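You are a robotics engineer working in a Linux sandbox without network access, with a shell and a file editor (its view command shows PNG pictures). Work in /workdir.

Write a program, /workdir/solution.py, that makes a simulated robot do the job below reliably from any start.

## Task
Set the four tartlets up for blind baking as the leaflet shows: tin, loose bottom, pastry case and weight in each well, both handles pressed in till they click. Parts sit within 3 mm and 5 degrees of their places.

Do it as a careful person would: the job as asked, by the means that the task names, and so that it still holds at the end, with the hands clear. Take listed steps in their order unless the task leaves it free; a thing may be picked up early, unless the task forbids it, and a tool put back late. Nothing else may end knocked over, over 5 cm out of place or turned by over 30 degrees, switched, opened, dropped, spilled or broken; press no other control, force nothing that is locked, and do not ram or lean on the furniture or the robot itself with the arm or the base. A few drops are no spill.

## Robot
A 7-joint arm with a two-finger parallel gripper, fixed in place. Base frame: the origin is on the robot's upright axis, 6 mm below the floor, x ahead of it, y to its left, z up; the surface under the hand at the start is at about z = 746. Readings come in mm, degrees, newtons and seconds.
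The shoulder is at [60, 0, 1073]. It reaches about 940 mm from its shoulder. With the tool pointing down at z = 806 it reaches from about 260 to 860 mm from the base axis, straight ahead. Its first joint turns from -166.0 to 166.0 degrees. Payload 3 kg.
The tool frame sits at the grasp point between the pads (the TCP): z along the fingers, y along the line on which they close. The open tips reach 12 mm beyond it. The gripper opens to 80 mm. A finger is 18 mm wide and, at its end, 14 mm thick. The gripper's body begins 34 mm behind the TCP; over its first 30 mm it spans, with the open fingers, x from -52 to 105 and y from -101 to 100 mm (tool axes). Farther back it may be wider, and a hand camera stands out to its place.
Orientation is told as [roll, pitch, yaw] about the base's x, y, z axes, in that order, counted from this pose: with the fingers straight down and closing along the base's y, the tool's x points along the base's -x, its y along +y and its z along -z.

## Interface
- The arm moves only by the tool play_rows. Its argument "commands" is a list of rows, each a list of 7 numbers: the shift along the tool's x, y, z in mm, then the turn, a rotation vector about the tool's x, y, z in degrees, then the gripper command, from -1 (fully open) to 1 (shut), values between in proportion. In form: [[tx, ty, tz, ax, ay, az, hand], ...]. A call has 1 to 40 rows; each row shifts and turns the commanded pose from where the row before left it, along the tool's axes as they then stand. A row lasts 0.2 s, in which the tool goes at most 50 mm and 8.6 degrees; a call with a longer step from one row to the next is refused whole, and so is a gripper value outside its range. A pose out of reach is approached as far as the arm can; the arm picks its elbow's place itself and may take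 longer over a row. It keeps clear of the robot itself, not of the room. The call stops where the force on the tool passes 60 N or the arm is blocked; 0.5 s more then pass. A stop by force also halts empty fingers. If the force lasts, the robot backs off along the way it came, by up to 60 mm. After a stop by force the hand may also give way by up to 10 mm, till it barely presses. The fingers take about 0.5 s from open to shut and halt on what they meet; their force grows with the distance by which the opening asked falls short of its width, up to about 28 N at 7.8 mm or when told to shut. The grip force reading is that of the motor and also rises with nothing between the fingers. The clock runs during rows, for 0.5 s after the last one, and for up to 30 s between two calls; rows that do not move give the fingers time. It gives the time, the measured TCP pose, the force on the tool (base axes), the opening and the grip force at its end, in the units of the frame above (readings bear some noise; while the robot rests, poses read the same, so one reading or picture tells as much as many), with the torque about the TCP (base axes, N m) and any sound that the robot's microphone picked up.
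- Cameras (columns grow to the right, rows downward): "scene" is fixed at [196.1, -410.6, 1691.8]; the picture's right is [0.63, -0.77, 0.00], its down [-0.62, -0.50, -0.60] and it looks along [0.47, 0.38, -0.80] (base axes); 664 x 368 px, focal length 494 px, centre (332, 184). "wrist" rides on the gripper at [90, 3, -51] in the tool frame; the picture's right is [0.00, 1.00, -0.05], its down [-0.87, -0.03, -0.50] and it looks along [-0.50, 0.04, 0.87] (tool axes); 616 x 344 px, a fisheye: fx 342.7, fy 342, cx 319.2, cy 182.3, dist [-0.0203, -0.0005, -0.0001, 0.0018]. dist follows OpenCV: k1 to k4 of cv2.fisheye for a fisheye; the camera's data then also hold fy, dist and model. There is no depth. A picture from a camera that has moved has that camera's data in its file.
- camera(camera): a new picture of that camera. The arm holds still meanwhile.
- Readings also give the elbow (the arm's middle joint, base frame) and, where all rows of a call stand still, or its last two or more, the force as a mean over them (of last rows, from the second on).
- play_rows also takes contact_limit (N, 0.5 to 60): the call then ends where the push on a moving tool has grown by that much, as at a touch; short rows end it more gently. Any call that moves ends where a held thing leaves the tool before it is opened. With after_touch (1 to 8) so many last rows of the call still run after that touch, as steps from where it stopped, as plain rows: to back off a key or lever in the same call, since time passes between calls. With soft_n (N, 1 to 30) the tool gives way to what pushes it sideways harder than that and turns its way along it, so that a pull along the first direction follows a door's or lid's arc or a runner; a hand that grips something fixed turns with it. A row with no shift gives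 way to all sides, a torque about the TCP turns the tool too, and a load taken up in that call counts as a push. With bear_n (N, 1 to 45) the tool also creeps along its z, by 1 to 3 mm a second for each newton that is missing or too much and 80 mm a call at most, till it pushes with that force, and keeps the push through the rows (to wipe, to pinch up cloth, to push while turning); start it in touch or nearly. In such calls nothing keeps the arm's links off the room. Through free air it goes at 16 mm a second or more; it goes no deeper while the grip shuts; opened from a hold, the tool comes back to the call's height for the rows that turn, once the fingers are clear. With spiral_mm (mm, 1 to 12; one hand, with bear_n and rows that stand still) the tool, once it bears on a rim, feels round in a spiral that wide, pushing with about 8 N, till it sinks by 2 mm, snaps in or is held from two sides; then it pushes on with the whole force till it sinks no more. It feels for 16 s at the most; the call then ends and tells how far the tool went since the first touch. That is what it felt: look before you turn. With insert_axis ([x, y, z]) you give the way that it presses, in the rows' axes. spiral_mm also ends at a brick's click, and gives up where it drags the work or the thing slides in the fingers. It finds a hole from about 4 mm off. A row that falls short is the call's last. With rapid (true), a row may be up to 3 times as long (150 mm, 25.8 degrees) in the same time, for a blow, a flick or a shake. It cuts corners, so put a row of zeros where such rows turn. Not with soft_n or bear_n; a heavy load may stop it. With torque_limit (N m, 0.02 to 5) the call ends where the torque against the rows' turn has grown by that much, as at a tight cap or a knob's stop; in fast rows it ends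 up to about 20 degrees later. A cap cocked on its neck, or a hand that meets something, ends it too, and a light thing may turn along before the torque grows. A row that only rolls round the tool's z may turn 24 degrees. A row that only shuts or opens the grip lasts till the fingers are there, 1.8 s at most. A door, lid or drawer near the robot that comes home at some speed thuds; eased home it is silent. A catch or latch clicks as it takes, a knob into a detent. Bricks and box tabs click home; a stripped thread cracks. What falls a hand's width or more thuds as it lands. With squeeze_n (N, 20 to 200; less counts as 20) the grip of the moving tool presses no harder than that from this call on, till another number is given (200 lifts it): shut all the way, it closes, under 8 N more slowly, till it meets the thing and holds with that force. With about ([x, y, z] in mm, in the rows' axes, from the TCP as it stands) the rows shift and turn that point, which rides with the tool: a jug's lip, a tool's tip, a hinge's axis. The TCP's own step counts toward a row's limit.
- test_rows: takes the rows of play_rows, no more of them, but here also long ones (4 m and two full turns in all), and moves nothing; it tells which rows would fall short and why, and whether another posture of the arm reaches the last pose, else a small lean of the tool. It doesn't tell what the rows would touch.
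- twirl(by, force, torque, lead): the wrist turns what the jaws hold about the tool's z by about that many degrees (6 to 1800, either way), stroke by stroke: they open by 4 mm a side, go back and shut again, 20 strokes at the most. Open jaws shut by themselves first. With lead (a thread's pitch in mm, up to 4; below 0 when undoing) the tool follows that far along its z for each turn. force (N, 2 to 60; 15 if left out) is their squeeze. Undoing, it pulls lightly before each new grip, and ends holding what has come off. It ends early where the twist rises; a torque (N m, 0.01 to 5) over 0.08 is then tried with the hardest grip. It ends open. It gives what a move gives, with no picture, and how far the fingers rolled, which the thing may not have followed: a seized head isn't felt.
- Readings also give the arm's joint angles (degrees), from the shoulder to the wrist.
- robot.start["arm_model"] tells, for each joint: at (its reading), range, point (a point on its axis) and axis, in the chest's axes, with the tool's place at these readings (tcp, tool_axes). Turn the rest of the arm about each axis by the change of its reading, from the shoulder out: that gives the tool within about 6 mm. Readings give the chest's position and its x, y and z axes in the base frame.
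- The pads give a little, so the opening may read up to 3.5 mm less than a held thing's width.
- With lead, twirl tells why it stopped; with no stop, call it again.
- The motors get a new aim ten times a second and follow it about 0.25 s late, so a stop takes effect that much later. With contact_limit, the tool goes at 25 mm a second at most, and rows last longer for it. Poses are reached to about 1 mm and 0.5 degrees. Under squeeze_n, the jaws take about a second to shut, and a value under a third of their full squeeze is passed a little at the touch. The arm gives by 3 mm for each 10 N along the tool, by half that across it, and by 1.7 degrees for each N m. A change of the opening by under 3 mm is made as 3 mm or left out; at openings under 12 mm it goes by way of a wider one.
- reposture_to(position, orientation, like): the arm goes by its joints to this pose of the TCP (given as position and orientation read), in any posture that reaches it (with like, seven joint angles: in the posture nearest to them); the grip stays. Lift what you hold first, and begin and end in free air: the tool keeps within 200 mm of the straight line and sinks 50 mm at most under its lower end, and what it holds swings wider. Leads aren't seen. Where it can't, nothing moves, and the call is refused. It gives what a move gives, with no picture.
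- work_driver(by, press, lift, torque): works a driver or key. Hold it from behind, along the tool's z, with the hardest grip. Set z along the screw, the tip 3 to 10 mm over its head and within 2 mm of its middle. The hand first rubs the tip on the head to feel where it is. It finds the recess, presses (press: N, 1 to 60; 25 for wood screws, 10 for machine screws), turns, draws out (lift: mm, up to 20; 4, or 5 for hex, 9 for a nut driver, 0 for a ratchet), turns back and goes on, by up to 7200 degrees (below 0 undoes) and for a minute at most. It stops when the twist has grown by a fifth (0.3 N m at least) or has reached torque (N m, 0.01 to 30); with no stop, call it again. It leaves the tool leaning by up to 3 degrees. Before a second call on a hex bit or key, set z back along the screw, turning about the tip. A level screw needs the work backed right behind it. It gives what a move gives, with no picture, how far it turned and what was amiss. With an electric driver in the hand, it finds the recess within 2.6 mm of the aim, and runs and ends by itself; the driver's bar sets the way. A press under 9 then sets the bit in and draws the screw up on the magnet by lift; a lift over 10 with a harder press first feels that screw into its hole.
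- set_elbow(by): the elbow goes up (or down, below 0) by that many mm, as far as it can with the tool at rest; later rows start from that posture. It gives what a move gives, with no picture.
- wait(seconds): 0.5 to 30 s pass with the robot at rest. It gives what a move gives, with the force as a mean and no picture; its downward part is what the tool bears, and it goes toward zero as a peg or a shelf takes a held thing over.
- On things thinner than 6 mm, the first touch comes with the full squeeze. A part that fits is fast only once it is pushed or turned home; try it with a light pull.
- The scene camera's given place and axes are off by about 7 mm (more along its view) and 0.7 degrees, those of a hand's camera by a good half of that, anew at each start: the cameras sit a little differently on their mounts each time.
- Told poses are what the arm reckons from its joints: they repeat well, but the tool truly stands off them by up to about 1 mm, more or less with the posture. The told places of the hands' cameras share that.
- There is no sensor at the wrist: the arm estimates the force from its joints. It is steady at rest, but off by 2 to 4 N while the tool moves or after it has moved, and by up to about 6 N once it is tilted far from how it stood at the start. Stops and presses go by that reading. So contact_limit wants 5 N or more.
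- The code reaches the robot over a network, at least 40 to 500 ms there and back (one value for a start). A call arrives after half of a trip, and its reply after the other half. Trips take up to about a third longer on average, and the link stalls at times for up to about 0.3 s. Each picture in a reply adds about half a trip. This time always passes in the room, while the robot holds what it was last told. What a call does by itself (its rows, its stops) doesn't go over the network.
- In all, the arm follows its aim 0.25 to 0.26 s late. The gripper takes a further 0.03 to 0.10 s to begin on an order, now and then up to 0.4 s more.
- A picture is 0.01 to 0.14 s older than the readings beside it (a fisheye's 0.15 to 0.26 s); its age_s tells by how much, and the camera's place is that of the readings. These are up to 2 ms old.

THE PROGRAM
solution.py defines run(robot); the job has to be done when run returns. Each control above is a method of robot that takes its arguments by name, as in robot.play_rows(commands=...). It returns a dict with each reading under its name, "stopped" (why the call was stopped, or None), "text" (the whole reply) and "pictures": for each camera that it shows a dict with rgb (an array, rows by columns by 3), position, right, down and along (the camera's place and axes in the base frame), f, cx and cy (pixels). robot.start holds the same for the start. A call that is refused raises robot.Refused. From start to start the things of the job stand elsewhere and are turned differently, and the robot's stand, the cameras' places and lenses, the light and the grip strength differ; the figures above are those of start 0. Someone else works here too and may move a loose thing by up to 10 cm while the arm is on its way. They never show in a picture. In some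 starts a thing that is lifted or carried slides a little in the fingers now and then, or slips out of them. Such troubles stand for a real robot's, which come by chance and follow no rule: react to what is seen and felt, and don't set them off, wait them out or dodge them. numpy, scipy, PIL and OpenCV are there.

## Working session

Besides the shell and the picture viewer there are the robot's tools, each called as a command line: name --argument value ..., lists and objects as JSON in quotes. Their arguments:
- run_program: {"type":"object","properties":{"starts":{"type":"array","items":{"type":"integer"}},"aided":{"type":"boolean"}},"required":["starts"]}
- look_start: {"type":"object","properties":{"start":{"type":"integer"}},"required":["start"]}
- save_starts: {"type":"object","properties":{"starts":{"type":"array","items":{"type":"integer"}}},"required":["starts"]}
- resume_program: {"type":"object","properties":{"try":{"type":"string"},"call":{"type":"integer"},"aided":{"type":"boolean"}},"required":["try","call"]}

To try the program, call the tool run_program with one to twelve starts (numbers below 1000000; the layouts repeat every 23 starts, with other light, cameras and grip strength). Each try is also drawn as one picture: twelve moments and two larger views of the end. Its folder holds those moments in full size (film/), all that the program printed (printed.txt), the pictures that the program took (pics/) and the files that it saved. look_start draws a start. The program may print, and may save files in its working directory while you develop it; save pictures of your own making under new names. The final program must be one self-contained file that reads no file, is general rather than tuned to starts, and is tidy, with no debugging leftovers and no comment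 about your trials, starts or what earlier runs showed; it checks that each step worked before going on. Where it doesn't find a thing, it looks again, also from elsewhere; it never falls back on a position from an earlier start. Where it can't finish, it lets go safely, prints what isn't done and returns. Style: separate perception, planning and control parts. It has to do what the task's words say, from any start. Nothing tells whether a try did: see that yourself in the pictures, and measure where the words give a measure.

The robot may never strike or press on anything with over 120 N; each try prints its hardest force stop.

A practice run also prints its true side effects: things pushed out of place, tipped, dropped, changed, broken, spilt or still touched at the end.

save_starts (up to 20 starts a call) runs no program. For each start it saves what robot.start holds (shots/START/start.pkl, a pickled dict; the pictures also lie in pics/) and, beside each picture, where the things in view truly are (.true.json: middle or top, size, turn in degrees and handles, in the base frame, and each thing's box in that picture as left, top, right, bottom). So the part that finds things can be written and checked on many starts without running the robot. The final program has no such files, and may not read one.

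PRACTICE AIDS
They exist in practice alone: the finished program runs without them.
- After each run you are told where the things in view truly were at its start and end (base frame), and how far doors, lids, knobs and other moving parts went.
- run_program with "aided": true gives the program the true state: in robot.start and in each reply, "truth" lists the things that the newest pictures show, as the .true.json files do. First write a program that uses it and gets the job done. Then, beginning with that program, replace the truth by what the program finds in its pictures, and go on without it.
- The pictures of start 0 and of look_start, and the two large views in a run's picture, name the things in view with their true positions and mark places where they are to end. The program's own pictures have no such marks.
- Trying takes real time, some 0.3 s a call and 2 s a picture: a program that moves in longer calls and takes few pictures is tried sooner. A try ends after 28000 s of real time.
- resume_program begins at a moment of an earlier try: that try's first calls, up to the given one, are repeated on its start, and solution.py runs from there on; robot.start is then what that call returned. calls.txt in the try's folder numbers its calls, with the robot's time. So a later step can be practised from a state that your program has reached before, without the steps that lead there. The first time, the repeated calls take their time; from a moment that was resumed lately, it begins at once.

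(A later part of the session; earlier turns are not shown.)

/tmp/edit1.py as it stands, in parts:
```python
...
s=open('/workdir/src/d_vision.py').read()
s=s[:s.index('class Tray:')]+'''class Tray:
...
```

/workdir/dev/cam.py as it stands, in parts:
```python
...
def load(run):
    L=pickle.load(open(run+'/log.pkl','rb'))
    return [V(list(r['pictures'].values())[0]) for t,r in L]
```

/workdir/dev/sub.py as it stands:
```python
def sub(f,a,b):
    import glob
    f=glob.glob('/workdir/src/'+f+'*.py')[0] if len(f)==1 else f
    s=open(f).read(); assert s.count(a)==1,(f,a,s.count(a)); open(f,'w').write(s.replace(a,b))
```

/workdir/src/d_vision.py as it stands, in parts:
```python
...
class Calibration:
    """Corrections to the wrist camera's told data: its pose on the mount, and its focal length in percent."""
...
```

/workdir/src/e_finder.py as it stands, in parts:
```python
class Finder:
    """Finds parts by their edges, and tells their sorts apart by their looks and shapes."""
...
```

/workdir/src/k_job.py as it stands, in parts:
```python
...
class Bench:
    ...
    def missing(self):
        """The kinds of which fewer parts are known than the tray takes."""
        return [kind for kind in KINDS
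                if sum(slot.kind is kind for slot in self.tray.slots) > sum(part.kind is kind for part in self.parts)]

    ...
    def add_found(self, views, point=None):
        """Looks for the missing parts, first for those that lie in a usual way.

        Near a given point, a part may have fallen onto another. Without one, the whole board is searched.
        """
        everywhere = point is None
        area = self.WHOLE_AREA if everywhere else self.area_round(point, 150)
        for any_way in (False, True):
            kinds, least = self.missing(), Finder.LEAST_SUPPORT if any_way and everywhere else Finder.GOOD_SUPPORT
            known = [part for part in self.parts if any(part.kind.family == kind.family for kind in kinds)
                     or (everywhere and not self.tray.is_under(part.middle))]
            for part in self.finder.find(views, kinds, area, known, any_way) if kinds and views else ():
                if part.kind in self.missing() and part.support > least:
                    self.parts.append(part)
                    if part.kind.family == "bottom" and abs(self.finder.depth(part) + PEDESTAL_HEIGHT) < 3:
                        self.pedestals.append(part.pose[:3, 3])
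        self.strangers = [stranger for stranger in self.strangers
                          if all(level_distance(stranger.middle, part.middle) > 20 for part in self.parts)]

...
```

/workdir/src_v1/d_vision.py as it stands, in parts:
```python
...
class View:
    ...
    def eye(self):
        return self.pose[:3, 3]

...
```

```bash
cd /workdir && cat src/e_finder.py src/f_clutter.py src/j_control.py dev/shim.py
```

```text
class Finder:
    """Finds parts by their edges, and tells their sorts apart by their looks and shapes."""

    # Bounds on redness and yellowness (against the tray's grey), brightness and the edges within a part's face.
    LOOKS = {"tin": [(-1, 0.3), (-1, 0.22), (0, 0.8), (0, 1)],
             "bottom": [(-1, 0.35), (-1, 0.22), (0.7, 9), (0, 0.15)],
             "case": [(-1, 0.5), (0.22, 9), (0.5, 9), (0, 1)],
             "weight": [(-1, 0.3), (-1, 0.18), (0.85, 9), (0.08, 1)],
             "handle": [(0.5, 9), (-9, 9), (0, 9), (0, 1)]}
    USUAL_SUPPORT = {"tin": 0.52, "bottom": 0.8, "case": 0.52, "weight": 0.58, "handle": 0.58}
    LEAST_SUPPORT, GOOD_SUPPORT = 0.55, 0.8

    def __init__(self, tray, views):
        self.tray = tray
        points = apply(tray.pose, [(x, y, 0) for x in range(-70, 71, 10) for y in range(-90, 91, 10)])
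        grey = np.median(np.vstack([view.sample(view.colours, view.project(points[view.shows(points)]))
                                    for view in views]), 0)
        self.grey = grey / grey.mean()

    @staticmethod
    def best_views(views, point, count):
        """The views that show a point from nearest and steepest."""
        ring = point + 20 * np.array([X, Y, -X, -Y])
        views = [view for view in views if view.shows(ring).sum() >= 3]
        return sorted(views, key=lambda view: np.square(view.eye - point).sum() / (view.eye - point)[2])[:count]

    def looks(self, thing, views, hiding=()):
        body, found = thing.kind.shape.solids[0], []
        samples = [apply(thing.pose, np.vstack([body.middle + s * (body.cloud[::step] - body.middle) for s in shares]))
                   for shares, step in (([0.85], 2), ([0.2, 0.4, 0.6], 3))]
        for view in views:
            wide, inner = (view.project(points[view.shows(points, hiding)]) for points in samples)
            if min(len(wide), len(inner)) > 10:
                red, green, blue = np.median(view.sample(view.colours, wide), 0) / self.grey + 1
                found.append([np.log(red / green), np.log(green / blue), (red + green + blue) / 3 / view.brightness,
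                              clearness(np.linalg.norm(view.sample(view.edges, inner), axis=1)).mean()])
        return np.median(found, 0) if found else np.full(4, np.nan)

    def looks_right(self, thing, views, hiding=()):
        return all(low <= value <= high
                   for value, (low, high) in zip(self.looks(thing, views, hiding), self.LOOKS[thing.kind.family]))

    def spots(self, views, low, high, height):
        """Points at about a height where a ring of edges or a red bar lies, each with the bar's heading."""
        plane = Plane(self.tray.board, low, high, height, 2.0)
        open_ground = (plane.local[..., 0] < LEAFLET_FOOT) | (np.abs(plane.local[..., 1]) > LEAFLET_HALF + 10)
        field = plane.mean(views, clear_edges)
        outward = np.array([turn([0, 0, angle]) @ X for angle in range(0, 360, 4)])
        scores = open_ground * np.max([plane.match(field, radius * outward, np.cross(Z, outward), 3.5)
                                       for radius in (20, 25)], 0)
        found = [(plane.points[place], None) for place in plane.peaks(scores, 0.15, 20)]
        redness = plane.mean(views, lambda colours: np.log((colours[..., 0] + 1) / (colours[..., 1] + 1)))[..., 0]
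        blobs, count = ndimage.label(open_ground & (redness > 0.55 + np.log(self.grey[0] / self.grey[1])))
        for points in (plane.points[blobs == label] for label in range(1, count + 1)):
            if 300 < len(points) * plane.cell ** 2 < 4000:
                found.append((points.mean(0), heading(np.linalg.eigh(np.cov(points[:, :2].T))[1][:, 1])))
        return found

    def guesses(self, kind, point, bar_heading, any_way):
        """Ways in which a part may lie at a spot, as (pose, whether it is level, a bonus for being likely)."""
        tray = self.tray
        for seat in (tray.seat(slot) for slot in tray.slots if slot.kind is kind):
            if level_distance(seat[:3, 3], point) < 25:
                yield from ((seat, True, 0.06), (seat, False, 0))
        if kind.family == "handle":
            for roll, slide in itertools.product(range(0, 360, 45 if any_way else 90), (-4, 0, 4)):
                axes = turn([0, 0, bar_heading]) @ turn([roll, 0, 0])
                offset = kind.shape.middle - kind.shape.solids[0].middle + slide * X
                for level, lift in [(False, 0)] + [(True, 0)] * (roll % 90 == 0) + [(False, 18)] * any_way:
                    yield tray.resting_pose(kind.shape, axes, point + axes @ offset, lift), level, 0.06 * level
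            return
        place = apply(inverse(tray.board), point)[:2]
        inward = tray.board[:3, :2] @ (np.clip(place, BOARD_LOW + 25, BOARD_HIGH - 25) - place)
        ways = [(0 * X, 0, True, 0.06)] + [(25 * unit(np.cross(inward, Z)), 0, False, 0)] * bool(inward.any())
        ways += [(0 * X, PEDESTAL_HEIGHT, True, 0.06)] * (kind.family == "bottom")
        if any_way:
            ways += [(180 * X, 0, True, -0.06)] + [(0 * X, lift, False, 0) for lift in (0, 10, 20)]
            ways += [(tilt * turn([0, 0, angle]) @ X, lift, False, -tilt / 1000)
                     for tilt, lift in ((25, 0), (25, 12), (65, 0), (110, 0), (150, 0)) for angle in range(0, 360, 45)]
        for (tilt, lift, level, bonus), angle in itertools.product(ways, range(0, kind.period or 1, 30)):
            if kind.family != "bottom" or np.linalg.norm(tilt) < 90:
                yield tray.resting_pose(kind.shape, turn(tilt) @ turn([0, 0, angle]), point, lift), level, bonus

    def identify(self, spot, views, kinds, any_way):
        """The part that explains a spot best, or None."""
        point, bar_heading = spot
        views = self.best_views(views, point, 4)
        tries = []
        for kind in (kind for kind in kinds if views and (kind.family == "handle") == (bar_heading is not None)):
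            for pose, level, bonus in self.guesses(kind, point, bar_heading, any_way):
                spread = self.spread(pose, level)
                thing = self.fit(Thing(kind, pose), views[:3], spread, (8, 4))
                if thing.support > 0.25 and self.looks_right(thing, views):
                    tries.append((thing, spread, bonus))
        tries = [(self.fit(thing, views, spread, (4, 3, 2)), bonus)
                 for thing, spread, bonus in sorted(tries, key=lambda entry: -entry[0].support - entry[2])[:5]]
        tries = [(thing.support + bonus, thing) for thing, bonus in tries
                 if thing.support > self.LEAST_SUPPORT and self.looks_right(thing, views) and self.depth(thing) < 5]
        return max(tries, key=lambda entry: entry[0])[1] if tries else None

    def find(self, views, kinds, area, known=(), any_way=False):
        """The parts of some kinds within a rectangle of the board's frame, apart from those that are known."""
        found, kept = [], []
        for spot in (spot for height in ((2, 20, 42) if any_way else (2,)) for spot in self.spots(views, *area, height)):
            certain = [*known, *(thing for thing in found if thing.support > self.GOOD_SUPPORT)]
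            taken = [thing.middle for thing in certain if (thing.kind.family == "handle") == (spot[1] is not None)]
            if all(level_distance(spot[0], middle) > 25 for middle in taken):
                found += filter(None, [self.identify(spot, views, kinds, any_way)])
        for thing in sorted(found, key=lambda thing: -thing.support):
            if all(np.linalg.norm(thing.middle - other.middle) > 25 for other in kept):
                kept.append(thing)
        return kept

    def fit(self, thing, views, spread, reaches, **options):
        pose, support = fit_pose(thing.kind.shape, thing.pose, views, spread, reaches, **options)
        return Thing(thing.kind, pose, support / self.USUAL_SUPPORT[thing.kind.family])

    def refit(self, thing, views, others):
        """A part as new views show it near its last pose, or None. It is taken to be level unless it clearly isn't."""
        kind, cloud = thing.kind, thing.cloud
        hiding = [other for other in others if level_distance(other.middle, thing.middle) < 90]
        up = max((*thing.pose[:3, :3].T, *-thing.pose[:3, :3].T), key=lambda axis: axis[2])
        axes = turn(swing(up, Z)) @ thing.pose[:3, :3]
        pose, doubt = pose_of(thing.middle - axes @ kind.shape.middle, axes), 0.1
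        if np.ptp(self.tray.ground(cloud)) == 0 and not self.tray.is_under(thing.middle) and self.depth(thing) > -5:
            pose, doubt = self.tray.resting_pose(kind.shape, axes, thing.middle), 0.3
        level = self.fit(Thing(kind, pose), views, self.spread(pose, True), (4, 2, 1.5), hiding=hiding)
        free = [self.fit(thing, views, self.spread(pose, False), reaches, hiding=hiding)
                for reaches in ((4, 2, 1.5), (7, 4, 2, 1.5))]
        best = max(level, *free, key=lambda fit: fit.support + doubt * (fit is level))
        known_by_shape = best.support > self.GOOD_SUPPORT and self.tray.is_under(best.middle)
        if known_by_shape or (best.support > self.LEAST_SUPPORT and self.looks_right(best, views, hiding)):
            return best
        return None

    def in_hand(self, thing, view, squeeze):
        """A held part as a view shows it, or None. It may have slid, and is squeezed to a share of its width."""
        held = inverse(view.tool) @ thing.pose
        strain = inverse(held) @ np.diag([squeeze ** -0.2, squeeze, 1, 1]) @ held

        def fit(slide, spread):
            start = Thing(thing.kind, view.tool @ small_move(slide) @ held @ strain)
            return self.fit(start, [view], spread, (4, 2, 1), frame=view.tool)

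        unturned = fit(np.zeros(6), [2, 0.5, 2, 3, 0.3, 4])
        slides = itertools.product((0, -5, 5), [0], (0, 5), [0], (0, -15, 15), [0])
        slides = [*slides, *np.diag([10, 0, -5, 0, 35, 20]), *np.diag([-10, 0, 10, 0, -35, -20])]
        best = max(unturned, *(fit(slide, [3, 0.5, 3, 3, 10, 10]) for slide in np.unique(slides, axis=0)),
                   key=lambda found: found.support + 0.1 * (found is unturned))
        return Thing(thing.kind, best.pose @ inverse(strain), best.support) if best.support > 0.5 else None

    def depth(self, thing):
        """How deep a part would lie in the ground."""
        cloud = thing.cloud
        return np.percentile(self.tray.ground(cloud) - cloud[:, 2], 95)

    @staticmethod
    def spread(pose, level):
        """How free a fit is along and about a part's own axes; a level part keeps its height and its tilt."""
        upright = np.abs(pose[2, :3]) > 0.9
        return [*np.where(upright, 0.5, 6), *np.where(upright, 20, 0.05)] if level else [6, 6, 6, 20, 20, 20]


def find_clutter(tray, views, parts):
    """Points on whatever else stands on the table: the places that no view shows to be empty.

    A place is empty where plain table top is seen through it. Other backgrounds tell nothing. Glass and thin
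    rods hardly show, so whatever has a foot is given a least height.
    """
    plane = Plane(tray.board, TABLE_LOW + 15, TABLE_HIGH - 15, TABLE_TOP, 2.0)
    x, y = plane.local[..., 0], plane.local[..., 1]
    bare = (x < BOARD_LOW[0] - 20) | (np.abs(y) > BOARD_HIGH[1] + 20)
    grid = np.stack(np.meshgrid(x[0, ::7], y[::7, 0], TABLE_TOP + np.arange(15, 310, 14), indexing="ij"), -1)
    shown, empty = np.zeros(grid.shape[:3]), np.zeros(grid.shape[:3])
    part_points = apply(inverse(tray.board), np.vstack([part.cloud for part in parts] + [tray.board[:3, 3]]))
    for view in views:
        eye = apply(inverse(tray.board), view.eye)
        part_cells, cells = (((eye + (points - eye) * (TABLE_TOP - eye[2]) / np.minimum(points[..., 2:] - eye[2], -1)
                               - plane.local[0, 0])[..., :2] / plane.cell) for points in (part_points, grid))
        colours, weight = plane.colours(view)
        telling = np.uint8(bare & (weight > 0.03))
        for cell in np.int32(part_cells[::5]):
            cv2.circle(telling, cell, 8, 0, -1)
        strength = np.linalg.norm(edge_field(colours), axis=-1)
        grain = np.median(strength[weight >= min(0.03, weight.max())])
        edges = (strength > 0.012 + 2.5 * grain) * telling
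        _, labels, stats, _ = cv2.connectedComponentsWithStats(edges)
        plain = (stats[labels, cv2.CC_STAT_AREA] < 20) | (edges == 0)
        covered = cv2.distanceTransform(np.uint8(plain), cv2.DIST_L2, 5) < 32
        covered = cv2.distanceTransform(np.uint8(covered), cv2.DIST_L2, 5) > 26
        shown += view.sample(telling, cells, cv2.INTER_NEAREST)
        empty += view.sample(telling * ~covered, cells, cv2.INTER_NEAREST)
    filled = empty <= 0.25 * shown
    feet = (filled & (shown >= 2))[..., :3].all(-1)
    labels, _ = ndimage.label(feet)
    slender = np.bincount(labels.ravel())[labels] < 14
    filled |= grid[..., 2] < TABLE_TOP + np.where(slender, 215, 125)[..., None]
    filled[..., 0] = feet
    for level in range(1, filled.shape[2]):
        filled[..., level] &= ndimage.binary_dilation(filled[..., level - 1] & feet, np.ones((3, 3)))
    return apply(tray.board, grid[filled & ~ndimage.binary_erosion(filled)])


# ======================================================================================================
# Control
# ======================================================================================================

class Setback(Exception):
    """A step didn't work out."""


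class Arm:
    """Moves the robot. Every move is counted from the measured pose, so errors don't add up."""

    TOUCH = 7.0

    def __init__(self, robot):
        self.robot, self.reply, self.calibration = robot, robot.start, Calibration()
        self.opening, self.clicks = self.width, 0
        self.told_camera = inverse(self.pose) @ self.view(robot.start).told

    @property
    def pose(self):
        axes = Rotation.from_euler("xyz", self.reply["orientation"], degrees=True).as_matrix()
        return pose_of(self.reply["position"], axes @ FINGERS_DOWN)

    @property
    def width(self):
        return self.reply["grip_width"]

    @property
    def force(self):
        return np.array(self.reply["wrist_force"])

    @property
    def camera(self):
        return self.told_camera @ self.calibration.mount

    def view(self, reply):
        return View(reply["pictures"]["wrist"], self.pose, self.width, self.calibration)

    def look(self):
        return self.view(self.robot.camera(camera="wrist"))

    def play(self, poses, **options):
        hand = float(np.clip(1 - self.opening / 40, -1, 1))
        steps = [inverse(a) @ b for a, b in itertools.pairwise([self.pose, *poses])]
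        rows = [[*step[:3, 3].tolist(), *turn_vector(step[:3, :3]).tolist(), hand] for step in steps]
        try:
            self.reply = self.robot.play_rows(commands=rows, **options)
        except self.robot.Refused as refusal:
            raise Setback(f"a move was refused ({refusal})") from refusal
        self.clicks += bool(re.search(r"heard.*(snap|click)", self.reply["text"]))

    def holds(self):
        """Whether something is between the fingers. A light grip hardly shows, so a low reading is taken again."""
        for _ in range(4):
            if self.reply["grasp_force"] > 0.45:
                return self.width > 3
            self.play([self.pose])
        return False

    def follow(self, poses, **options):
        """Goes through poses, one a row; tells whether it got to the end. A light grip may be reported lost in error."""
        alarms = 0
        while poses:
            poses = [*poses_between(self.pose, poses[0], 48, 8.4), *poses[1:]]
            self.play(poses[:40], **options)
            alarm = re.search(r"row (\d+).*left the tool", self.reply["stopped"] or "")
            if self.reply["stopped"] and not (alarm and self.holds() and alarms < 10):
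                return False
            poses, alarms = (poses[int(alarm[1]) - 1:], alarms + 1) if alarm else (poses[40:], alarms)
        return True

    def move(self, target, step=40):
        return self.follow(poses_between(self.pose, target, step, 8))

    def feel(self, target, step=40):
        """Moves slowly and stops at a touch."""
        self.follow(poses_between(self.pose, target, step, 8), contact_limit=self.TOUCH)

    def settle(self, target, within=1.3):
        """Moves to a near pose and corrects what is left over."""
        for _ in range(3):
            distance, angle = gap_between(self.pose, target)
            if distance > within or angle > 0.7 * within:
                self.feel(target)
        if max(gap_between(self.pose, target)) > 3:
            raise Setback("the hand fell short of a pose")

    def lower(self, target, tries=4):
        """Feels its way down to a pose, going on from where slopes lead it; tells how much too high it ends."""
        for _ in range(tries):
            before = self.pose[2, 3]
            self.feel(target, 2.5)
            left = self.pose[2, 3] - target[2, 3]
            if left < 1.5 or before - self.pose[2, 3] < 0.3:
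                break
            target = shifted(self.pose, -left * Z)
        return left

    def set_opening(self, opening):
        self.opening = opening
        self.play([self.pose])

    def press(self, most, lowest):
        """Presses down with a growing force, yielding sideways, until something clicks or a height is reached."""
        clicks, at_rest, stalls = self.clicks, self.force, 0
        for _ in range(30):
            push = self.force - at_rest
            stalls += push[2] > most
            if self.clicks > clicks or self.pose[2, 3] < lowest or stalls > 3:
                break
            if not self.move(shifted(self.pose, [*np.clip(0.15 * push[:2], -1, 1), 0 if push[2] > most else -2])):
                break


# ---------------- DEV SHIM ----------------
import pickle, time, contextlib, traceback, sys
np.set_printoptions(precision=1, suppress=True, linewidth=200)
_S = dict(job=None, pics=[], truth=[], states=[])
def _loc(p):
    j = _S['job']; return (inverse(j.bench.tray.board) @ p) if j and j.bench.tray else p
def _tool(p):
    p = _loc(p); l, t = lean_and_twist(p); return f"{p[:3,3]} lean {np.linalg.norm(l):.0f} tw {t:.0f}"
def _th(t):
    if t is None: return 'None'
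    p = _loc(t.pose); return f"<{t.kind.name} {apply(p,t.kind.shape.middle)} tilt {angle_between(p[:3,2],Z):.1f} yaw {heading(p[:3,0]):.1f} s{t.support:.2f}>"
def _tr(t):
    if t is None: return ''
    c = [x for x in _S['truth'] if t.kind.family == ('bottom' if 'bottom' in x['name'] else x['name'].split()[-1])]
    if not c: return ''
    x = min(c, key=lambda x: np.linalg.norm(t.middle - x['centre']))
    return f"ERR {t.middle - x['centre']} tilt {x['tilt']} dyaw {wrapped(heading(t.pose[:3,0]) - x['yaw'], t.kind.period or .01):.0f}"
def _wrap(cls, name, after=None, before=None):
    f = getattr(cls, name)
    def g(self, *a, **k):
        if before: before(self, *a, **k)
        r = f(self, *a, **k)
        if after: after(self, r, *a, **k)
        return r
    setattr(cls, name, g)
def _state(tag):
    b = _S['job'].bench
    if b.tray: _S['states'].append(dict(tag=tag, npic=len(_S['pics']), tray=(b.tray.pose, b.tray.forms), board=b.tray.board, grey=b.finder and b.finder.grey, mount=b.arm.calibration.mount.copy(), zoom=b.arm.calibration.zoom, clutter=b.clutter, ped=b.pedestals, parts=[(p.kind.name, p.pose, p.support) for p in b.parts], pose=b.arm.pose, camera=b.arm.camera))
def _view(self, v, reply):
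    v.n = len(_S['pics']); _S['truth'] = reply.get('truth', [])
    p = dict(reply['pictures']['wrist']); p['rgb'] = cv2.imencode('.png', np.asarray(p['rgb']))[1]
    _S['pics'].append((p, v.tool, v.opening, _S['truth'])); print('    pic', v.n)
def _follow(self, r, poses, **k):
    x = self.reply; d = gap_between(self.pose, poses[-1]); h = x['text'].partition('heard')[2].split('\n')[0]
    _S['truth'] = x.get('truth', _S['truth'])
    print(f"    t{x['t']:.0f} n{len(poses)} {_tool(self.pose)} e{d[0]:.1f}/{d[1]:.1f} F{x['wrist_force']} w{x['grip_width']} g{x['grasp_force']}", 'feel' if k else '', ('q' + str(np.int32(x['joint angles']).tolist()).replace(' ', '') + ' el%.0f' % np.linalg.norm(_S['job'].bench.arm_model.posture(self.pose)[0][0][1] - x['elbow'])) if len(poses) > 4 and not k else '', ('STOP ' + x['stopped'][11:60]) if x['stopped'] else '', 'HEARD' + h if h else '')
_wrap(Arm, 'view', _view); _wrap(Arm, 'play', _follow)
_wrap(Job, '__init__', lambda s, r, *a: _S.update(job=s))
def _sv(b, r):
    print('SURVEY', b.tray.pose[:3, 3], b.tray.support, b.arm.calibration.mount[:3, 3], b.arm.calibration.zoom, len(b.parts), len(b.clutter), 'cpu', time.process_time())
    for p in b.parts: print('  ', _th(p))
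    _state('survey')
    if SURVEY_ONLY: raise Setback('survey only')
_wrap(Bench, 'survey', _sv)
_wrap(Job, 'plan', lambda s, r, p, *a: print(f"  plan {'direct' if r[1] else 'PARK'} cost {r[0].cost:.1f} w{r[0].grip.width:.1f} o{r[0].opening:.0f} pick {_tool(r[0].pick)}"), lambda s, p, *a: (print('PART', _th(p)), _state('plan ' + p.kind.name)))
_wrap(Finder, 'refit', lambda s, r, t, v, o: print('  refit', [x.n for x in v], _th(t), '->', _th(r), _tr(r or t), '' if r else s.looks(t, v) * 10))
_wrap(Finder, 'in_hand', lambda s, r, t, v, *a: print('  inhand', v.n, _th(r), ((inverse(v.tool) @ r.pose @ inverse(t.pose) @ v.tool)[:3, 3], turn_vector((inverse(v.tool) @ r.pose @ inverse(t.pose) @ v.tool)[:3, :3])) if r else s.looks(t, [v]) * 10, _tr(r or t)))
_wrap(Finder, 'find', lambda s, r, v, k, *a: (len(v) > 1 or r) and print('  FIND' if len(v) > 1 else '  STRANGER', [x.n for x in v][:9], [x.name for x in k][:3], [_th(t) + _tr(t) for t in r] if len(r) < 6 else len(r)))
_wrap(Bench, 'track_tray', lambda s, r, v: print('  tray', r, _loc(s.tray.pose)[:2, 3], '%.1f' % heading(_loc(s.tray.pose)[:3, 0])))
_wrap(Bench, 'review', None, lambda s, p, *a: (print('REVIEW', apply(_loc(np.eye(4)), p), a), _state('review')))
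_wrap(Job, 'tamp', None, lambda s, p, *a: (print('TAMP', _th(p)), _state('tamp')))
_wrap(Job, 'press_in', None, lambda s, p, *a: (print('PRESS', _th(p)), _state('press')))
_run = run
def run(robot):
    _S['start'] = {k: v for k, v in robot.start.items() if k != 'pictures'}
    with open('out.txt', 'w') as f, contextlib.redirect_stdout(f):
        try: _run(robot)
        except Exception: print('CRASH', traceback.format_exc())
        _state('end')
    pickle.dump({k: _S[k] for k in ('pics', 'states', 'start')}, open('log.pkl', 'wb'))
    L = open('out.txt').read().splitlines()
    print(len(_S['pics']), 'pics cpu %.0f' % time.process_time(), [l[18:60] for l in L if l.startswith('Trying')][:5], [l for l in L if l][-1][:200])
```

```bash
cd /workdir && cat src/h_room.py src/i_plan.py src/g_arm.py
```

```text
def box_distance(points, boxes):
    """The least distance between points and boxes; it is below 0 where a point is inside one."""
    beyond = np.abs(points[:, None] - boxes.mean(1)) - np.ptp(boxes, axis=1) / 2
    deepest = beyond.max(-1).min(initial=999)
    return deepest if deepest < 0 else np.sqrt(np.square(np.maximum(beyond, 0)).sum(-1).min(initial=1e6))


def link_distance(points, links):
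    least = 999
    for start, end, radius in links:
        share = np.clip((points - start) @ (end - start) / np.square(end - start).sum(), 0, 1)
        squares = np.square(points - start - np.outer(share, end - start)).sum(1)
        least = min(least, np.sqrt(squares.min(initial=1e6)) - radius)
    return least


def box_points(boxes, count):
    """Points along those edges of boxes that run in y."""
    return np.array([point for low, high in boxes for point in itertools.product(
        (low[0], high[0]), np.linspace(low[1], high[1], count), (low[2], high[2]))])


class Room:
    """All that the robot has to keep clear of. It rates poses and paths by the room that they leave."""

    HAND_POINTS = box_points(HAND_BOXES, 15)
    PEG = Solid(rings([(-PEDESTAL_HEIGHT, 10), (0, 10)])).cloud

    def __init__(self, arm_model, tray, clutter, pedestals, parts):
        self.arm_model, self.tray, self.clutter = arm_model, tray, clutter
        pegs = [*pedestals, *apply(tray.board, [(x, y, BOARD_TOP + PEDESTAL_HEIGHT) for x, y in STANDS])]
        self.low = np.vstack([apply(tray.pose, solid.cloud) for solid in tray.shape.solids[1:]]
                             + [self.PEG + top for top in pegs] + [part.cloud for part in parts])
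        leaflet = [(LEAFLET_FOOT + LEAFLET_LEAN * z, y, z) for z in np.linspace(TABLE_TOP, LEAFLET_TOP, 28)
                   for y in np.linspace(-LEAFLET_HALF, LEAFLET_HALF, 30)]
        sill = [(TABLE_HIGH[0], y, z) for y in range(-600, 601, 20) for z in (70, 100, 130)]
        self.high = apply(tray.board, leaflet + sill)
        self.hub = tray.board @ pose_of([-90, 0, 230], FINGERS_DOWN)

    def height_over_ground(self, points):
        return (points[:, 2] - self.tray.ground(points, 2)).min()

    def tip_room(self, tool, boxes):
        """How far boxes in the tool's frame are from the nearest thing, and from the ground."""
        near = apply(inverse(tool), self.low[np.square(self.low - tool[:3, 3]).sum(1) < 120 ** 2])
        near = near[((near > boxes.min((0, 1)) - 20) & (near < boxes.max((0, 1)) + 20)).all(1)]
        return box_distance(near, boxes), self.height_over_ground(apply(tool, box_points(boxes, 2)))

    def cost(self, tool, opening, load=(), ample=5):
        """How tight a pose is. Load holds boxes round what is carried; ample is the room wanted for the fingers."""
        links, cost = self.arm_model.posture(tool)
        if cost >= BLOCKED:
            return cost
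        tips, palm = np.array([*finger_boxes(opening), *load]), apply(tool, [0, 0, -50])
        low, high, clutter = (apply(inverse(tool), points[np.square(points - palm).sum(1) < reach ** 2])
                              for points, reach in ((self.low[::3], 145), (self.high, 165), (self.clutter, 200)))
        beside, under = self.tip_room(tool, tips)
        hand_room = min(box_distance(low[low[:, 2] < -18], HAND_BOXES), link_distance(self.low[::20], links[2:]),
                        self.height_over_ground(apply(tool, self.HAND_POINTS)))
        leaflet_room, clutter_room = (min(box_distance(near, np.vstack([tips, HAND_BOXES])), link_distance(points, links))
                                      for near, points in ((high, self.high), (clutter, self.clutter)))
        return (cost + 4 * shortage(beside, 0, ample) + shortage(under, 0.5, ample / 2) + 3 * shortage(hand_room, 2, 15)
                + 8 * shortage(leaflet_room, 0, 25) + 40 * max(0.0, 1 - clutter_room / 60) ** 3)

    def path(self, start, end, opening, load=()):
        """The poses along the best way between two poses, or None."""
        best, best_cost = None, np.inf
        middle = apply(inverse(self.tray.board), (start[:3, 3] + end[:3, 3]) / 2)
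        ways = itertools.product((0, 20, 45, 90, 160, 260, 360), (None, -70), (False, True))
        for cost, lift, lane, long_way in sorted(((lift / 25 + 2 * bool(lane) + 8 * long_way, lift, lane, long_way)
                                                  for lift, lane, long_way in ways), key=lambda way: way[0]):
            height = min(start[2, 3], end[2, 3]) + lift
            top_start, top_end = (shifted(pose, max(0, height - pose[2, 3]) * Z) for pose in (start, end))
            bow = (lane - middle[0] if lane else 0) * self.tray.board[:3, 0]
            poses = [*poses_between(start, top_start, 25, 8), *sweep(top_start, top_end, bow, long_way),
                     *poses_between(top_end, end, 25, 8)]
            poses = [pose for pose in poses if min(max(gap_between(pose, other)) for other in (start, end)) > 1] + [end]
            for pose in poses[:-1]:
                if cost >= best_cost:
                    break
                step = self.cost(pose, opening, load, 20)
                cost += step if step < BLOCKED else np.inf
            if cost < best_cost:
                best, best_cost = poses, cost
        return best

    def route(self, start, end, opening, load=()):
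        """A path, if need be by way of a roomy place over the tray; or None."""
        if direct := self.path(start, end, opening, load):
            return direct
        there, onward = self.path(start, self.hub, opening, load), self.path(self.hub, end, opening, load)
        return there and onward and [*there, *onward]


def lean_and_twist(pose):
    """A tool's axes as a lean from the vertical (a rotation vector) after a turn about the vertical."""
    lean = swing(-Z, pose[:3, 2])
    return lean, heading(-(turn(-lean) @ pose[:3, 0]))


def sweep(start, end, bow, long_way):
    """Poses along a bowed line after start up to end, between which the tool's lean and twist change evenly."""
    (lean, twist), (end_lean, end_twist) = lean_and_twist(start), lean_and_twist(end)
    spin = wrapped(end_twist - twist)
    spin -= long_way * np.copysign(360, spin)
    length = np.hypot(gap_between(start, end)[0], 2.5 * np.linalg.norm(bow))
    count = int(max(length / 30, np.linalg.norm([*(end_lean - lean), spin]) / 7.5)) + 1
    return [pose_of(start[:3, 3] + s * (end[:3, 3] - start[:3, 3]) + np.sin(np.pi * s) * bow,
                    turn(lean + s * (end_lean - lean)) @ turn((twist + s * spin) * Z) @ FINGERS_DOWN)
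            for s in np.arange(1, count + 1) / count]


class Grip(NamedTuple):
    """A way to hold a part: the tool's pose in the part's frame, and the part's width there."""
    pose: np.ndarray
    width: float
    cost: float


class Plan(NamedTuple):
    """How to take a part: the grip, the hand's opening and the tool's pose. The cost includes putting it down."""
    cost: float
    grip: Grip
    opening: float
    pick: np.ndarray


@functools.cache
def grips_for(kind, final):
    """The ways to hold a part, the best first. For its final move a handle is held by a leg, to be stood up."""
    def grip(point, axes, depth, cost):
        """The pads meet the part at a point, so deep beyond the TCP."""
        pose = pose_of(point - depth * axes[:, 2], axes)
        x, y, z = apply(inverse(pose), kind.shape.cloud).T
        return Grip(pose, 2 * np.abs(y[(np.abs(x) < 8) & (np.abs(y) < 40) & (z < 12)]).max(), cost)

    if kind.family == "handle":
        flat = np.array([Z, -X, -Y]).T
        grips = [grip([leg, 0, 27], turn(tilt * X) @ flat, 7.5, abs(tilt - 25) / 5 + 3 * (not final))
                 for leg in LEG_SPACING for tilt in (20, 25)]
        if not final:
            grips += [grip([leg, 0, 25], turn(tilt * X) @ flat @ turn(spin * Z), 7.5, 4)
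                      for leg in LEG_SPACING for tilt in (0, 20, 35, -20, -35, -50) for spin in (0, 180)]
            grips += [grip([slide, 0, 49], turn(pitch * Z) @ flat @ turn(spin * Z), 6, (abs(slide) + abs(pitch)) / 10)
                      for slide in (0, -15, 15) for pitch in (0, -20, 20, -40, 40) for spin in (-90, 90)]
    else:
        height, depth = {"tin": (18.2, 4), "bottom": (0.75, 8), "case": (19.7, 6.5), "weight": (30, 2)}[kind.family]
        pitches = range(-50, 51, 10) if final else [*range(-90, 91, 10), -155, -130, 130, 155]
        skews, rolls = {0: 0}, (0,) if final else (0, -10, 10)
        if kind.period and kind.family == "weight":
            skews = dict.fromkeys(range(0, 90, 15), 0)
        elif kind.period and not final:
            skews = {0: 0, 45: 4, -10: 3, 10: 3, -22: 7, 22: 7, -35: 6, 35: 6}
        grips = [grip(height * Z, turn(skew * Z) @ turn(roll * X) @ turn(pitch * Y) @ FINGERS_DOWN, depth,
                      cost + abs(pitch / 10) ** 1.3 + abs(roll) / 2)
                 for pitch in pitches for roll in rolls for skew, cost in skews.items()]
    return sorted(grips, key=lambda grip: grip.cost)


def release_opening(width):
    return width + (5 if width > 30 else 9)


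class Planner:
    """Chooses grips, places to put things down and places to look from. Goals are given as (pose, cost)."""

    HOVER = 45.0

    def __init__(self, room):
        self.room = room

    @staticmethod
    def above(tool, height):
        """The tool drawn back upwards, square to the line on which the fingers close."""
        return shifted(tool, height * unit(Z - tool[2, 1] * tool[:3, 1]))

    def posture_cost(self, tool):
        """How awkward a pose is for the arm, whatever stands round it."""
        lean = angle_between(tool[:3, 2], -Z)
        return BLOCKED if lean > 75 else (lean / 50) ** 2 + 4 * tool[2, 1] ** 2 + self.room.arm_model.posture(tool)[1] / 2

    def stance_cost(self, tool, opening, limit=BLOCKED):
        """The cost of coming down to a pose."""
        cost = 0.0
        for height, share in ((0, 1), (12, 0.3), (self.HOVER, 0.3)):
            if cost < limit:
                step = self.room.cost(self.above(tool, height), opening)
                cost += step if step >= BLOCKED else share * step
        return cost

    def least_rise(self, tool, openings, rises, room):
        """The first of some heights over a pose at which the fingers have room to open and close, or None."""
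        boxes = np.vstack([finger_boxes(opening) for opening in openings])
        return next((rise for rise in rises if min(self.room.tip_room(self.above(tool, rise), boxes)) > room), None)

    def picks(self, part, grip, start, failed, limit):
        """The ways to take a part with a grip, as (cost, opening, the tool's pose). Failed poses are avoided."""
        for lowest in (part.pose @ symmetry @ grip.pose for symmetry in part.kind.turns(15)):
            base = grip.cost + gap_between(start, lowest)[1] / 400 + self.posture_cost(lowest)
            base += 8 * sum(max(gap_between(lowest, pose)) < 12 for pose in failed)
            for spare, cost in ((15, base), (8, base + 1.5), (4.5, base + 5)):
                opening = min(80.0, grip.width + spare)
                rise = self.least_rise(lowest, (opening, grip.width), (0, 1, 2.5, 4), 0.6) if cost < limit else None
                if rise is not None:
                    tool = self.above(lowest, rise)
                    cost += 1.5 * rise + self.stance_cost(tool, opening, limit - cost)
                    if cost < limit:
                        limit = min(limit, cost + 1)
                        yield cost, opening, tool

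    def places(self, kind, grip, goals, limit=BLOCKED):
        """The ways to let a part go as low over a goal as the fingers have room, as (cost, goal, the tool's pose)."""
        opening, drops = release_opening(grip.width), np.arange(1.0, 30 if kind.family == "bottom" else 9, 1.5)
        for goal, cost in sorted(goals, key=lambda goal: goal[1]):
            lowest = goal @ grip.pose
            cost += self.posture_cost(lowest) if cost < limit else 0
            if cost < limit and (drop := self.least_rise(lowest, (opening, grip.width - 3), drops, 1.2)):
                tool = self.above(lowest, drop)
                cost += self.stance_cost(tool, opening, limit - cost)
                if cost < limit:
                    limit = min(limit, cost + 1)
                    yield cost, goal, tool

    def plan(self, part, goals, final, start, failed=()):
        """The cheapest way to bring a part to one of the goals, or None. A later grip has to be clearly better."""
        best, limit, least_goal = None, BLOCKED, min((cost for _, cost in goals), default=BLOCKED)
        for grip in grips_for(part.kind, final):
            if grip.cost + least_goal + 2 > limit:
                break
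            picks = list(self.picks(part, grip, start, failed, limit - least_goal - 2))
            places = self.places(part.kind, grip, goals, limit - min((pick[0] for pick in picks), default=BLOCKED))
            for (place_cost, _, place), (pick_cost, opening, pick) in itertools.product(places, picks):
                cost = pick_cost + place_cost + gap_between(pick, place)[1] / 200
                if cost < limit:
                    best, limit = Plan(cost, grip, opening, pick), cost
        return best

    def parking_goals(self, kind, pedestals):
        """Where to put a part so that it is easily taken again: on one of the pedestals, or on a free patch of board."""
        def crowding(point):
            return -min(level_distance(self.room.low, point).min(), 70) + level_distance(point, tray.pose[:3, 3]) / 12

        tray = self.room.tray
        if kind.family == "bottom":
            return [(pose_of(top, turn(spin * Z)), 0) for top in pedestals for spin in range(0, 360, 30)]
        point = min(apply(tray.board, [(-137, y, 0) for y in range(-280, 281, 20)]), key=crowding)
        if kind.family == "handle":
            ways = [(turn(spin * Z) @ turn((90 + tilt) * X), tilt / 4) for spin in range(0, 360, 30) for tilt in (0, 25)]
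        else:
            spins = [turn(spin * Z) for spin in range(0, 360, 45)]
            tilts = [0 * X] + [tilt * spin @ X for spin in spins for tilt in (15, 30, 45, 90)]
            ways = [(spin @ turn(tilt), np.linalg.norm(tilt) / 4) for spin in spins for tilt in tilts]
        return [(tray.resting_pose(kind.shape, tray.board[:3, :3] @ axes, point), cost) for axes, cost in ways]

    def viewpoint(self, camera, target, offset, start, opening, twists):
        """A pose at which the camera sees a target from about an offset (in the board's axes); or None."""
        axes, options = self.room.tray.board[:3, :3], []
        inward = unit((self.room.arm_model.shoulder - target) * [1, 1, 0])
        for twist, back, up in itertools.product(twists, (0, -60, 50, 100, 180, 260), (0, 80, 200)):
            tool = aimed(camera, target + axes @ offset + back * inward + up * Z, target, heading(axes[:, 0]) + twist)
            cost = (abs(back) + up) / 40 + gap_between(start, tool)[1] / 100 + self.posture_cost(tool)
            options.append((cost + self.room.cost(tool, opening, ample=30), tool))
        cost, tool = min(options, key=lambda option: option[0])
        return tool if cost < 40 else None


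def aimed(camera, eye, target, twist=0):
    """The tool's pose that puts the camera (its pose in the tool's frame) at eye, with a target clear of the fingers."""
    axes = turn(twist * Z) @ FINGERS_DOWN
    axes = turn(swing(axes @ camera[:3, :3] @ [0, -0.08, 1], np.subtract(target, eye))) @ axes
    return pose_of(eye - axes @ camera[:3, 3], axes)


# ======================================================================================================
# Planning
# ======================================================================================================

BLOCKED = 1000.0


def shortage(room, least, ample):
    """The cost of having only so much room: 0 where it is ample, 1 at the least, BLOCKED below that."""
    return BLOCKED + least - room if room < least else max(0.0, (ample - room) / (ample - least)) ** 2


class ArmModel:
    """Tells where the arm's links lie for a pose of the tool, with the elbow up."""

    def __init__(self, start):
        model = start["arm_model"]
        points, axes = np.array(model["point"]), np.array(model["axis"])
        to_tool = model["tcp"] - points[5]
        self.shoulder = start["chest position"] + points[1]
        self.upper_arm, self.forearm = np.linalg.norm(points[[3, 4]] - points[[1, 3]], axis=1)
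        self.hand_length, self.wrist_offset = to_tool @ axes[6], np.linalg.norm(np.cross(to_tool, axes[6]))
        self.crook = angle_between(points[4] - points[3], axes[4])
        self.roll_middle, self.roll_play = np.mean(model["range"][6]), np.ptp(model["range"][6]) / 2

    def posture(self, tool):
        """The links as (start, end, radius), and a cost that grows as the arm nears its limits."""
        along = tool[:3, 2]
        knuckle = tool[:3, 3] - self.hand_length * along
        side = outward = unit(knuckle - self.shoulder)
        for _ in range(5):
            offset = unit(side - (side @ along) * along)
            wrist = knuckle - self.wrist_offset * offset
            span, line = np.linalg.norm(wrist - self.shoulder), unit(wrist - self.shoulder)
            hinge = unit(np.array([-line[1], line[0], 0]))
            cosine = (self.upper_arm ** 2 + span ** 2 - self.forearm ** 2) / (2 * self.upper_arm * span)
            elbow = self.shoulder + self.upper_arm * turn(-np.degrees(np.arccos(np.clip(cosine, -1, 1))) * hinge) @ line
            forward = turn(self.crook * hinge) @ unit(wrist - elbow)
            bend = 90 - angle_between(along, np.cross(hinge, forward))
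            side = forward + max(0.0, 0.6 - bend / 50) * outward  # A wrist that straightens doesn't flip over.
        roll = wrapped(heading([-offset @ tool[:3, 0], offset @ tool[:3, 1]]) - self.roll_middle)
        cost = (3 * shortage(self.upper_arm + self.forearm - span, 3, 20) + 8 * shortage(bend, -20, 30)
                + shortage(self.roll_play - abs(roll), 8, 25))
        across = np.cross(along, offset)
        links = [(self.shoulder, elbow, 60), (elbow - 50 * hinge, elbow + 50 * hinge, 60),
                 (wrist - self.forearm * forward, wrist, 60), (wrist - 70 * across, wrist + 70 * across, 55),
                 (wrist, knuckle, 55), (knuckle + 90 * along, knuckle - 40 * along, 55)]
        return links, cost
```

```bash
cd /workdir && cat dev/sub.py && cat dev/mock.py && cat dev/lg.py
```

```text
def sub(f,a,b):
    import glob
    f=glob.glob('/workdir/src/'+f+'*.py')[0] if len(f)==1 else f
    s=open(f).read(); assert s.count(a)==1,(f,a,s.count(a)); open(f,'w').write(s.replace(a,b))
# mock.py FAULT_RATE starts...: runs the job logic against a kinematic fake with perfect perception
from ds import *
import os,traceback
KN={k.name:k for k in KINDS}; W=pickle.load(open('/workdir/dev/worlds.pkl','rb')); RATE=float(sys.argv[1]); VERB=os.environ.get('V')
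class FV:
    def __init__(s,tool): s.tool=tool; s.eye=(tool@R.w['camera'])[:3,3]
    def shows(s,p,h=()): return np.ones(len(p),bool)
class Fake:
    class Refused(Exception): pass
    def __init__(s,w,seed):
        s.w=w; s.tray=Tray(*w['tray'],1); s.parts=[Thing(KN[n],p) for n,p in w['parts']]; s.pose=s.tray.pose@pose_of([-90,0,230],FINGERS_DOWN); s.width=80; s.held=None; s.t=0; s.rng=np.random.default_rng(seed); s.clicked=set(); s.calls=0
        s.peds=[p.pose[:3,3] for p in s.parts if p.kind.family=='bottom']; s.start={**w['start'],**s.reply(None,'')}
    def reply(s,stop,text):
        return dict(position=s.pose[:3,3].copy(),orientation=Rotation.from_matrix(s.pose[:3,:3]@FINGERS_DOWN).as_euler('xyz',degrees=True),grip_width=s.width,grasp_force=10 if s.held else 0,wrist_force=[0,0,0],stopped=stop,text=text,t=s.t)
    def land(s,p):
        for sl in s.tray.slots:
            if sl.kind is p.kind and level_distance(s.tray.seat(sl)[:3,3],p.middle)<5: p.pose=p.nearest_like(s.tray.seat(sl)); return
        up=p.pose[:3,1]*np.sign(p.pose[2,1]) if p.kind.family=='handle' else p.pose[:3,2]
        p.pose=s.tray.resting_pose(p.kind.shape,turn(swing(up,Z))@p.pose[:3,:3],p.middle,12*any(level_distance(q,p.middle)<9 for q in s.peds))
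    def play_rows(s,commands,**o):
        assert 1<=len(commands)<=40; text=''; s.t+=.9; s.calls+=1
        for i,r in enumerate(commands):
            assert np.linalg.norm(r[:3])<=50 and np.linalg.norm(r[3:6])<=8.6 and np.isfinite(r).all(),r
            s.pose=s.pose@small_move(np.array(r)); s.t+=max(.2,np.linalg.norm(r[:3])/25*bool(o)); w=40*(1-r[6])
            tips=apply(s.pose,box_points(finger_boxes(s.width),2)); c=(tips[:,2]-s.tray.ground(tips)).min()
            if s.held: s.held[0].pose=s.pose@s.held[1]; cl=s.held[0].cloud; c=min(c,(cl[:,2]-s.tray.ground(cl)).min()+2.5)
            if c<0 and o: s.pose=shifted(s.pose,-c*Z); return s.reply('stopped in row 1: force','')
            if s.held and w>s.width: s.land(s.held[0]); s.held=None
            if not s.held:
                for p in s.parts:
                    x,y,z=apply(inverse(s.pose),p.cloud).T; m=(abs(x)<9)&(abs(y)<s.width/2+.1)&(z<12)&(z>-30)
                    if m.any() and 2*abs(y[m]).max()>w and s.width>3: s.held=(p,inverse(s.pose)@p.pose); w=np.ptp(y[m])
                    if p.kind.family=='handle' and s.width<1 and p not in s.clicked and ((abs(x)<9)&(abs(y)<9)&(z<2)).any(): s.clicked.add(p); text='heard: snap'
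                    if p.kind.family=='handle' and s.width<1 and o and ((abs(x)<9)&(abs(y)<9)&(z<12)).any(): return s.reply('stopped in row 1: force','')
                s.width=w
            elif s.rng.random()<RATE:
                p=s.held[0]
                if s.rng.random()<.5: print('   !slip',p.kind.name,apply(inverse(s.tray.pose),p.middle).round()); s.land(p); s.held=None; s.width=w; return s.reply(f'stopped in row {i+1}: the held thing left the tool','')
                print('   !slide',p.kind.name); s.held=(p,small_move(s.rng.normal(size=6)*[2,0,1,0,10,0])@s.held[1]); p.pose=s.pose@s.held[1]
        return s.reply(None,text)
    def camera(s,camera): s.t+=.6
def near(t,d): 
    c=[p for p in R.parts if p.kind is t.kind and np.linalg.norm(p.middle-t.middle)<d]
    return Thing(t.kind,c[0].pose,1) if c else None
Arm.view=lambda s,r:FV(s.pose)
Finder.refit=lambda s,t,v,o:near(t,12)
Finder.in_hand=lambda s,t,v,q:near(t,15)
def _find(s,v,kinds,area,known=(),any_way=False):
    return [Thing(p.kind,p.pose,1) for p in R.parts if p.kind in kinds and all(level_distance(p.middle,k.middle)>25 for k in known) and (apply(inverse(R.tray.pose),p.middle)[:2]>area[0]).all() and (apply(inverse(R.tray.pose),p.middle)[:2]<area[1]).all()]
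Finder.find=_find
Bench.track_tray=lambda s,v:True
def _survey(b):
    b.tray=Tray(*R.w['tray'],1); b.clutter=R.w['clutter']; b.finder=Finder.__new__(Finder); b.finder.tray=b.tray; b.add_found([1],b.WHOLE_AREA,.5)
    if RATE:
        p=[p for p in R.parts if p.kind.family!='bottom'][R.rng.integers(14)]
        for _ in range(200):
            q=Thing(p.kind,shifted(p.pose,R.rng.uniform(-70,70,3)*[1,1,0]))
            if all(level_distance(q.middle,o.middle)>70 for o in R.parts if o is not p) and np.ptp(R.tray.ground(q.cloud))==0 and not R.tray.is_under(q.middle): p.pose=q.pose; R.land(p); print('   !moved',p.kind.name); break
Bench.survey=_survey
def _init(s,robot): s.robot,s.reply,s.mount,s.opening,s.clicks,s.told_camera=robot,robot.start,np.eye(4),80,0,robot.w['camera']
Arm.__init__=_init
def d(p): l,t=lean_and_twist(inverse(R.tray.pose)@p); return '(lean %.0f tw %.0f)'%(np.linalg.norm(l),t)
_plan=Job.plan
def plan(s,p,sl):
    t=time.time()
    try: r=_plan(s,p,sl)
    except Setback: print('  NOPLAN',p.kind.name,apply(inverse(R.tray.pose),p.middle).round(),'%.1fs'%(time.time()-t)); raise
    if VERB or r[0].cost>14 or (not r[1] and p.kind.family!='handle') or time.time()-t>6: print('  ',p.kind.name,apply(inverse(R.tray.pose),p.middle).round(),'direct' if r[1] else 'PARK','%.1f'%r[0].cost,d(r[0].pick),'spare %.0f'%(r[0].opening-r[0].grip.width),'%.1fs'%(time.time()-t))
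    return r
Job.plan=plan
_route=Room.route
def route(s,a,b,o,l=()):
    r=_route(s,a,b,o,l)
    if r is None:
        print('  NOWAY',apply(inverse(R.tray.pose),a[:3,3]).round(),d(a),apply(inverse(R.tray.pose),b[:3,3]).round(),d(b),'load' if l else '')
        if VERB: print([(int(s.arm_model.posture(p)[1]),int(s.cost(p,o,l))) for p in [a]+sweep(a,b,0*X,False)])
    return r
Room.route=route
if __name__=='__main__':
  for s in (list(map(int,sys.argv[2:])) or W):
    R=Fake(W[s],s+int(os.environ.get('SEED',0))); t=time.time(); print('==',s)
    try: run(R)
    except Exception: traceback.print_exc()
    print('   sim %.0f calls %d cpu %.0f'%(R.t,R.calls,time.time()-t),flush=True)
from ds import *
KN={k.name:k for k in KINDS}
class Log:
    def __init__(s,run):
        d=glob.glob(f'/workdir/runs/{run}')[0]; s.L=pickle.load(open(d+'/log.pkl','rb')); s.c={}; s.cal=Calibration(); q=s.L['states'][-1]; s.cal.mount=q['mount'].copy(); s.cal.zoom=q.get('zoom',0)
        s.states=s.L['states']; s.start=s.L['start']; s.n=len(s.L['pics'])
        if s.states: s.tray=Tray(*s.states[0]['tray'],1)
    def v(s,i):
        if i not in s.c:
            p,tool,op,truth=s.L['pics'][i]; p=dict(p); p['rgb']=cv2.imdecode(p['rgb'],1); v=View(p,tool,op,s.cal); v.rgb=p['rgb']; v.truth=truth; v.n=i; s.c[i]=v
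        return s.c[i]
    def parts(s,st): return [Thing(KN[n],p,q) for n,p,q in st['parts']]
    def at(s,i): return [st for st in s.states if st['npic']<=i][-1]
def save(name,ims,cols):
    ims=list(ims)
    while len(ims)%cols: ims.append(np.zeros_like(ims[0]))
    cv2.imwrite('/workdir/v/'+name+'.png',np.vstack([np.hstack(ims[i:i+cols]) for i in range(0,len(ims),cols)])[...,::-1])
def finder(L,st=None):
    F=Finder(L.tray,[L.v(i) for i in range(17,23)])
    if st: L.tray.pose=st['tray'][0]
    if L.states[0].get('grey') is not None: F.grey=L.states[0]['grey']
    return F
def th(L,t):
    if t is None: return 'None'
    p=inverse(L.tray.board)@t.pose; return f"<{t.kind.name} {apply(p,t.kind.shape.middle).round(1)} tilt {angle_between(p[:3,2],Z):.1f} yaw {heading(p[:3,0]):.1f} s{t.support:.2f}>"
class _A: pass
def bench_of(L,st,mount=None):
    a=_A(); a.pose=st['pose']; a.camera=st['camera']; a.opening=a.width=80; a.calibration=L.cal; a.clicks=0
    b=Bench(a,ArmModel({k:(np.array(v) if k=='chest position' else v) for k,v in L.start.items()})); b.tray=L.tray; b.finder=finder(L,st); b.clutter=st['clutter']; b.pedestals=list(st['ped']); b.parts=L.parts(st)
    j=Job.__new__(Job); j.arm=a; j.bench=b; j.clicked=set(); j.failed_picks=[]; j.parked=collections.Counter(); j.failures=collections.Counter()
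    return j,b
def tl(b,p):
    p=inverse(b.tray.board)@p; l,t=lean_and_twist(p); return f"{p[:3,3].round(1)} lean {np.linalg.norm(l):.0f} tw {t:.0f}"
```

```bash
cd /workdir/dev && cat > /tmp/e.py <<'EOF'
from sub import sub
sub('k','''        for any_way in (False, True):
            kinds, least = self.missing(), Finder.LEAST_SUPPORT if any_way and everywhere else Finder.GOOD_SUPPORT
''','''        for any_way, least in ((False, Finder.FAIR_SUPPORT), (True, Finder.LEAST_SUPPORT)):
            kinds, least = self.missing(), least if everywhere else Finder.GOOD_SUPPORT
''')
sub('e','LEAST_SUPPORT, GOOD_SUPPORT = 0.55, 0.8','LEAST_SUPPORT, FAIR_SUPPORT, GOOD_SUPPORT = 0.55, 0.62, 0.8')
sub('mock.py','b.add_found([1],b.WHOLE_AREA,.5)','b.add_found([1])')
sub('mock.py','s.robot,s.reply,s.mount,s.opening,s.clicks,s.told_camera=robot,robot.start,np.eye(4),80,0','s.robot,s.reply,s.calibration,s.opening,s.clicks,s.told_camera=robot,robot.start,Calibration(),80,0')
EOF
PYTHONPATH=. python3 /tmp/e.py && export OMP_NUM_THREADS=1 && timeout 500 python3 mock.py 0.002 69 72 2>&1 | tail -40; python3 -c "
import pickle;print(list(pickle.load(open('worlds.pkl','rb'))))"
```

```text
Trying again: the handle didn't click.
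Trying again: the handle didn't click.
Trying again: the handle didn't click.
Trying again: the handle didn't click.
Trying again: the handle didn't click.
Trying again: the handle didn't click.
Trying again: the handle didn't click.
Trying again: the handle didn't click.
Trying again: the handle didn't click.
Trying again: the handle didn't click.
Trying again: the handle didn't click.
Trying again: the handle didn't click.
Not done: handle not in place; handle not clicked in.
   sim 660 calls 312 cpu 34
== 72
   !moved square case
   square tin [128. 390.  -1.] PARK 19.7 (lean 29 tw -151) spare 15 0.9s
   !slip square case [ 31. 131.  43.]
Trying again: the arm None.
   square case [ 111. -391.    3.] PARK 17.8 (lean 32 tw 136) spare 15 1.5s
Trying again: the square case isn't where it was.
   square case [ 135. -423.   -8.] PARK 65.0 (lean 40 tw 137) spare 15 1.7s
   !slip round weight [  -3. -103.   96.]
Trying again: the arm None.
   handle [-178.  -71.    1.] PARK 17.8 (lean 0 tw 63) spare 15 1.1s
   handle [-137.   -0.    1.] direct 14.2 (lean 25 tw 60) spare 15 0.1s
Trying again: the handle didn't click.
Trying again: the handle didn't click.
Trying again: the handle didn't click.
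Trying again: the handle didn't click.
Trying again: the handle didn't click.
Trying again: the handle didn't click.
Trying again: the handle didn't click.
Trying again: the handle didn't click.
Trying again: the handle didn't click.
Trying again: the handle didn't click.
Trying again: the handle didn't click.
Trying again: the handle didn't click.
Not done: handle not in place; handle not clicked in.
   sim 785 calls 371 cpu 42
[69, 72, 73, 77, 80, 81, 85, 87, 89, 91]
```

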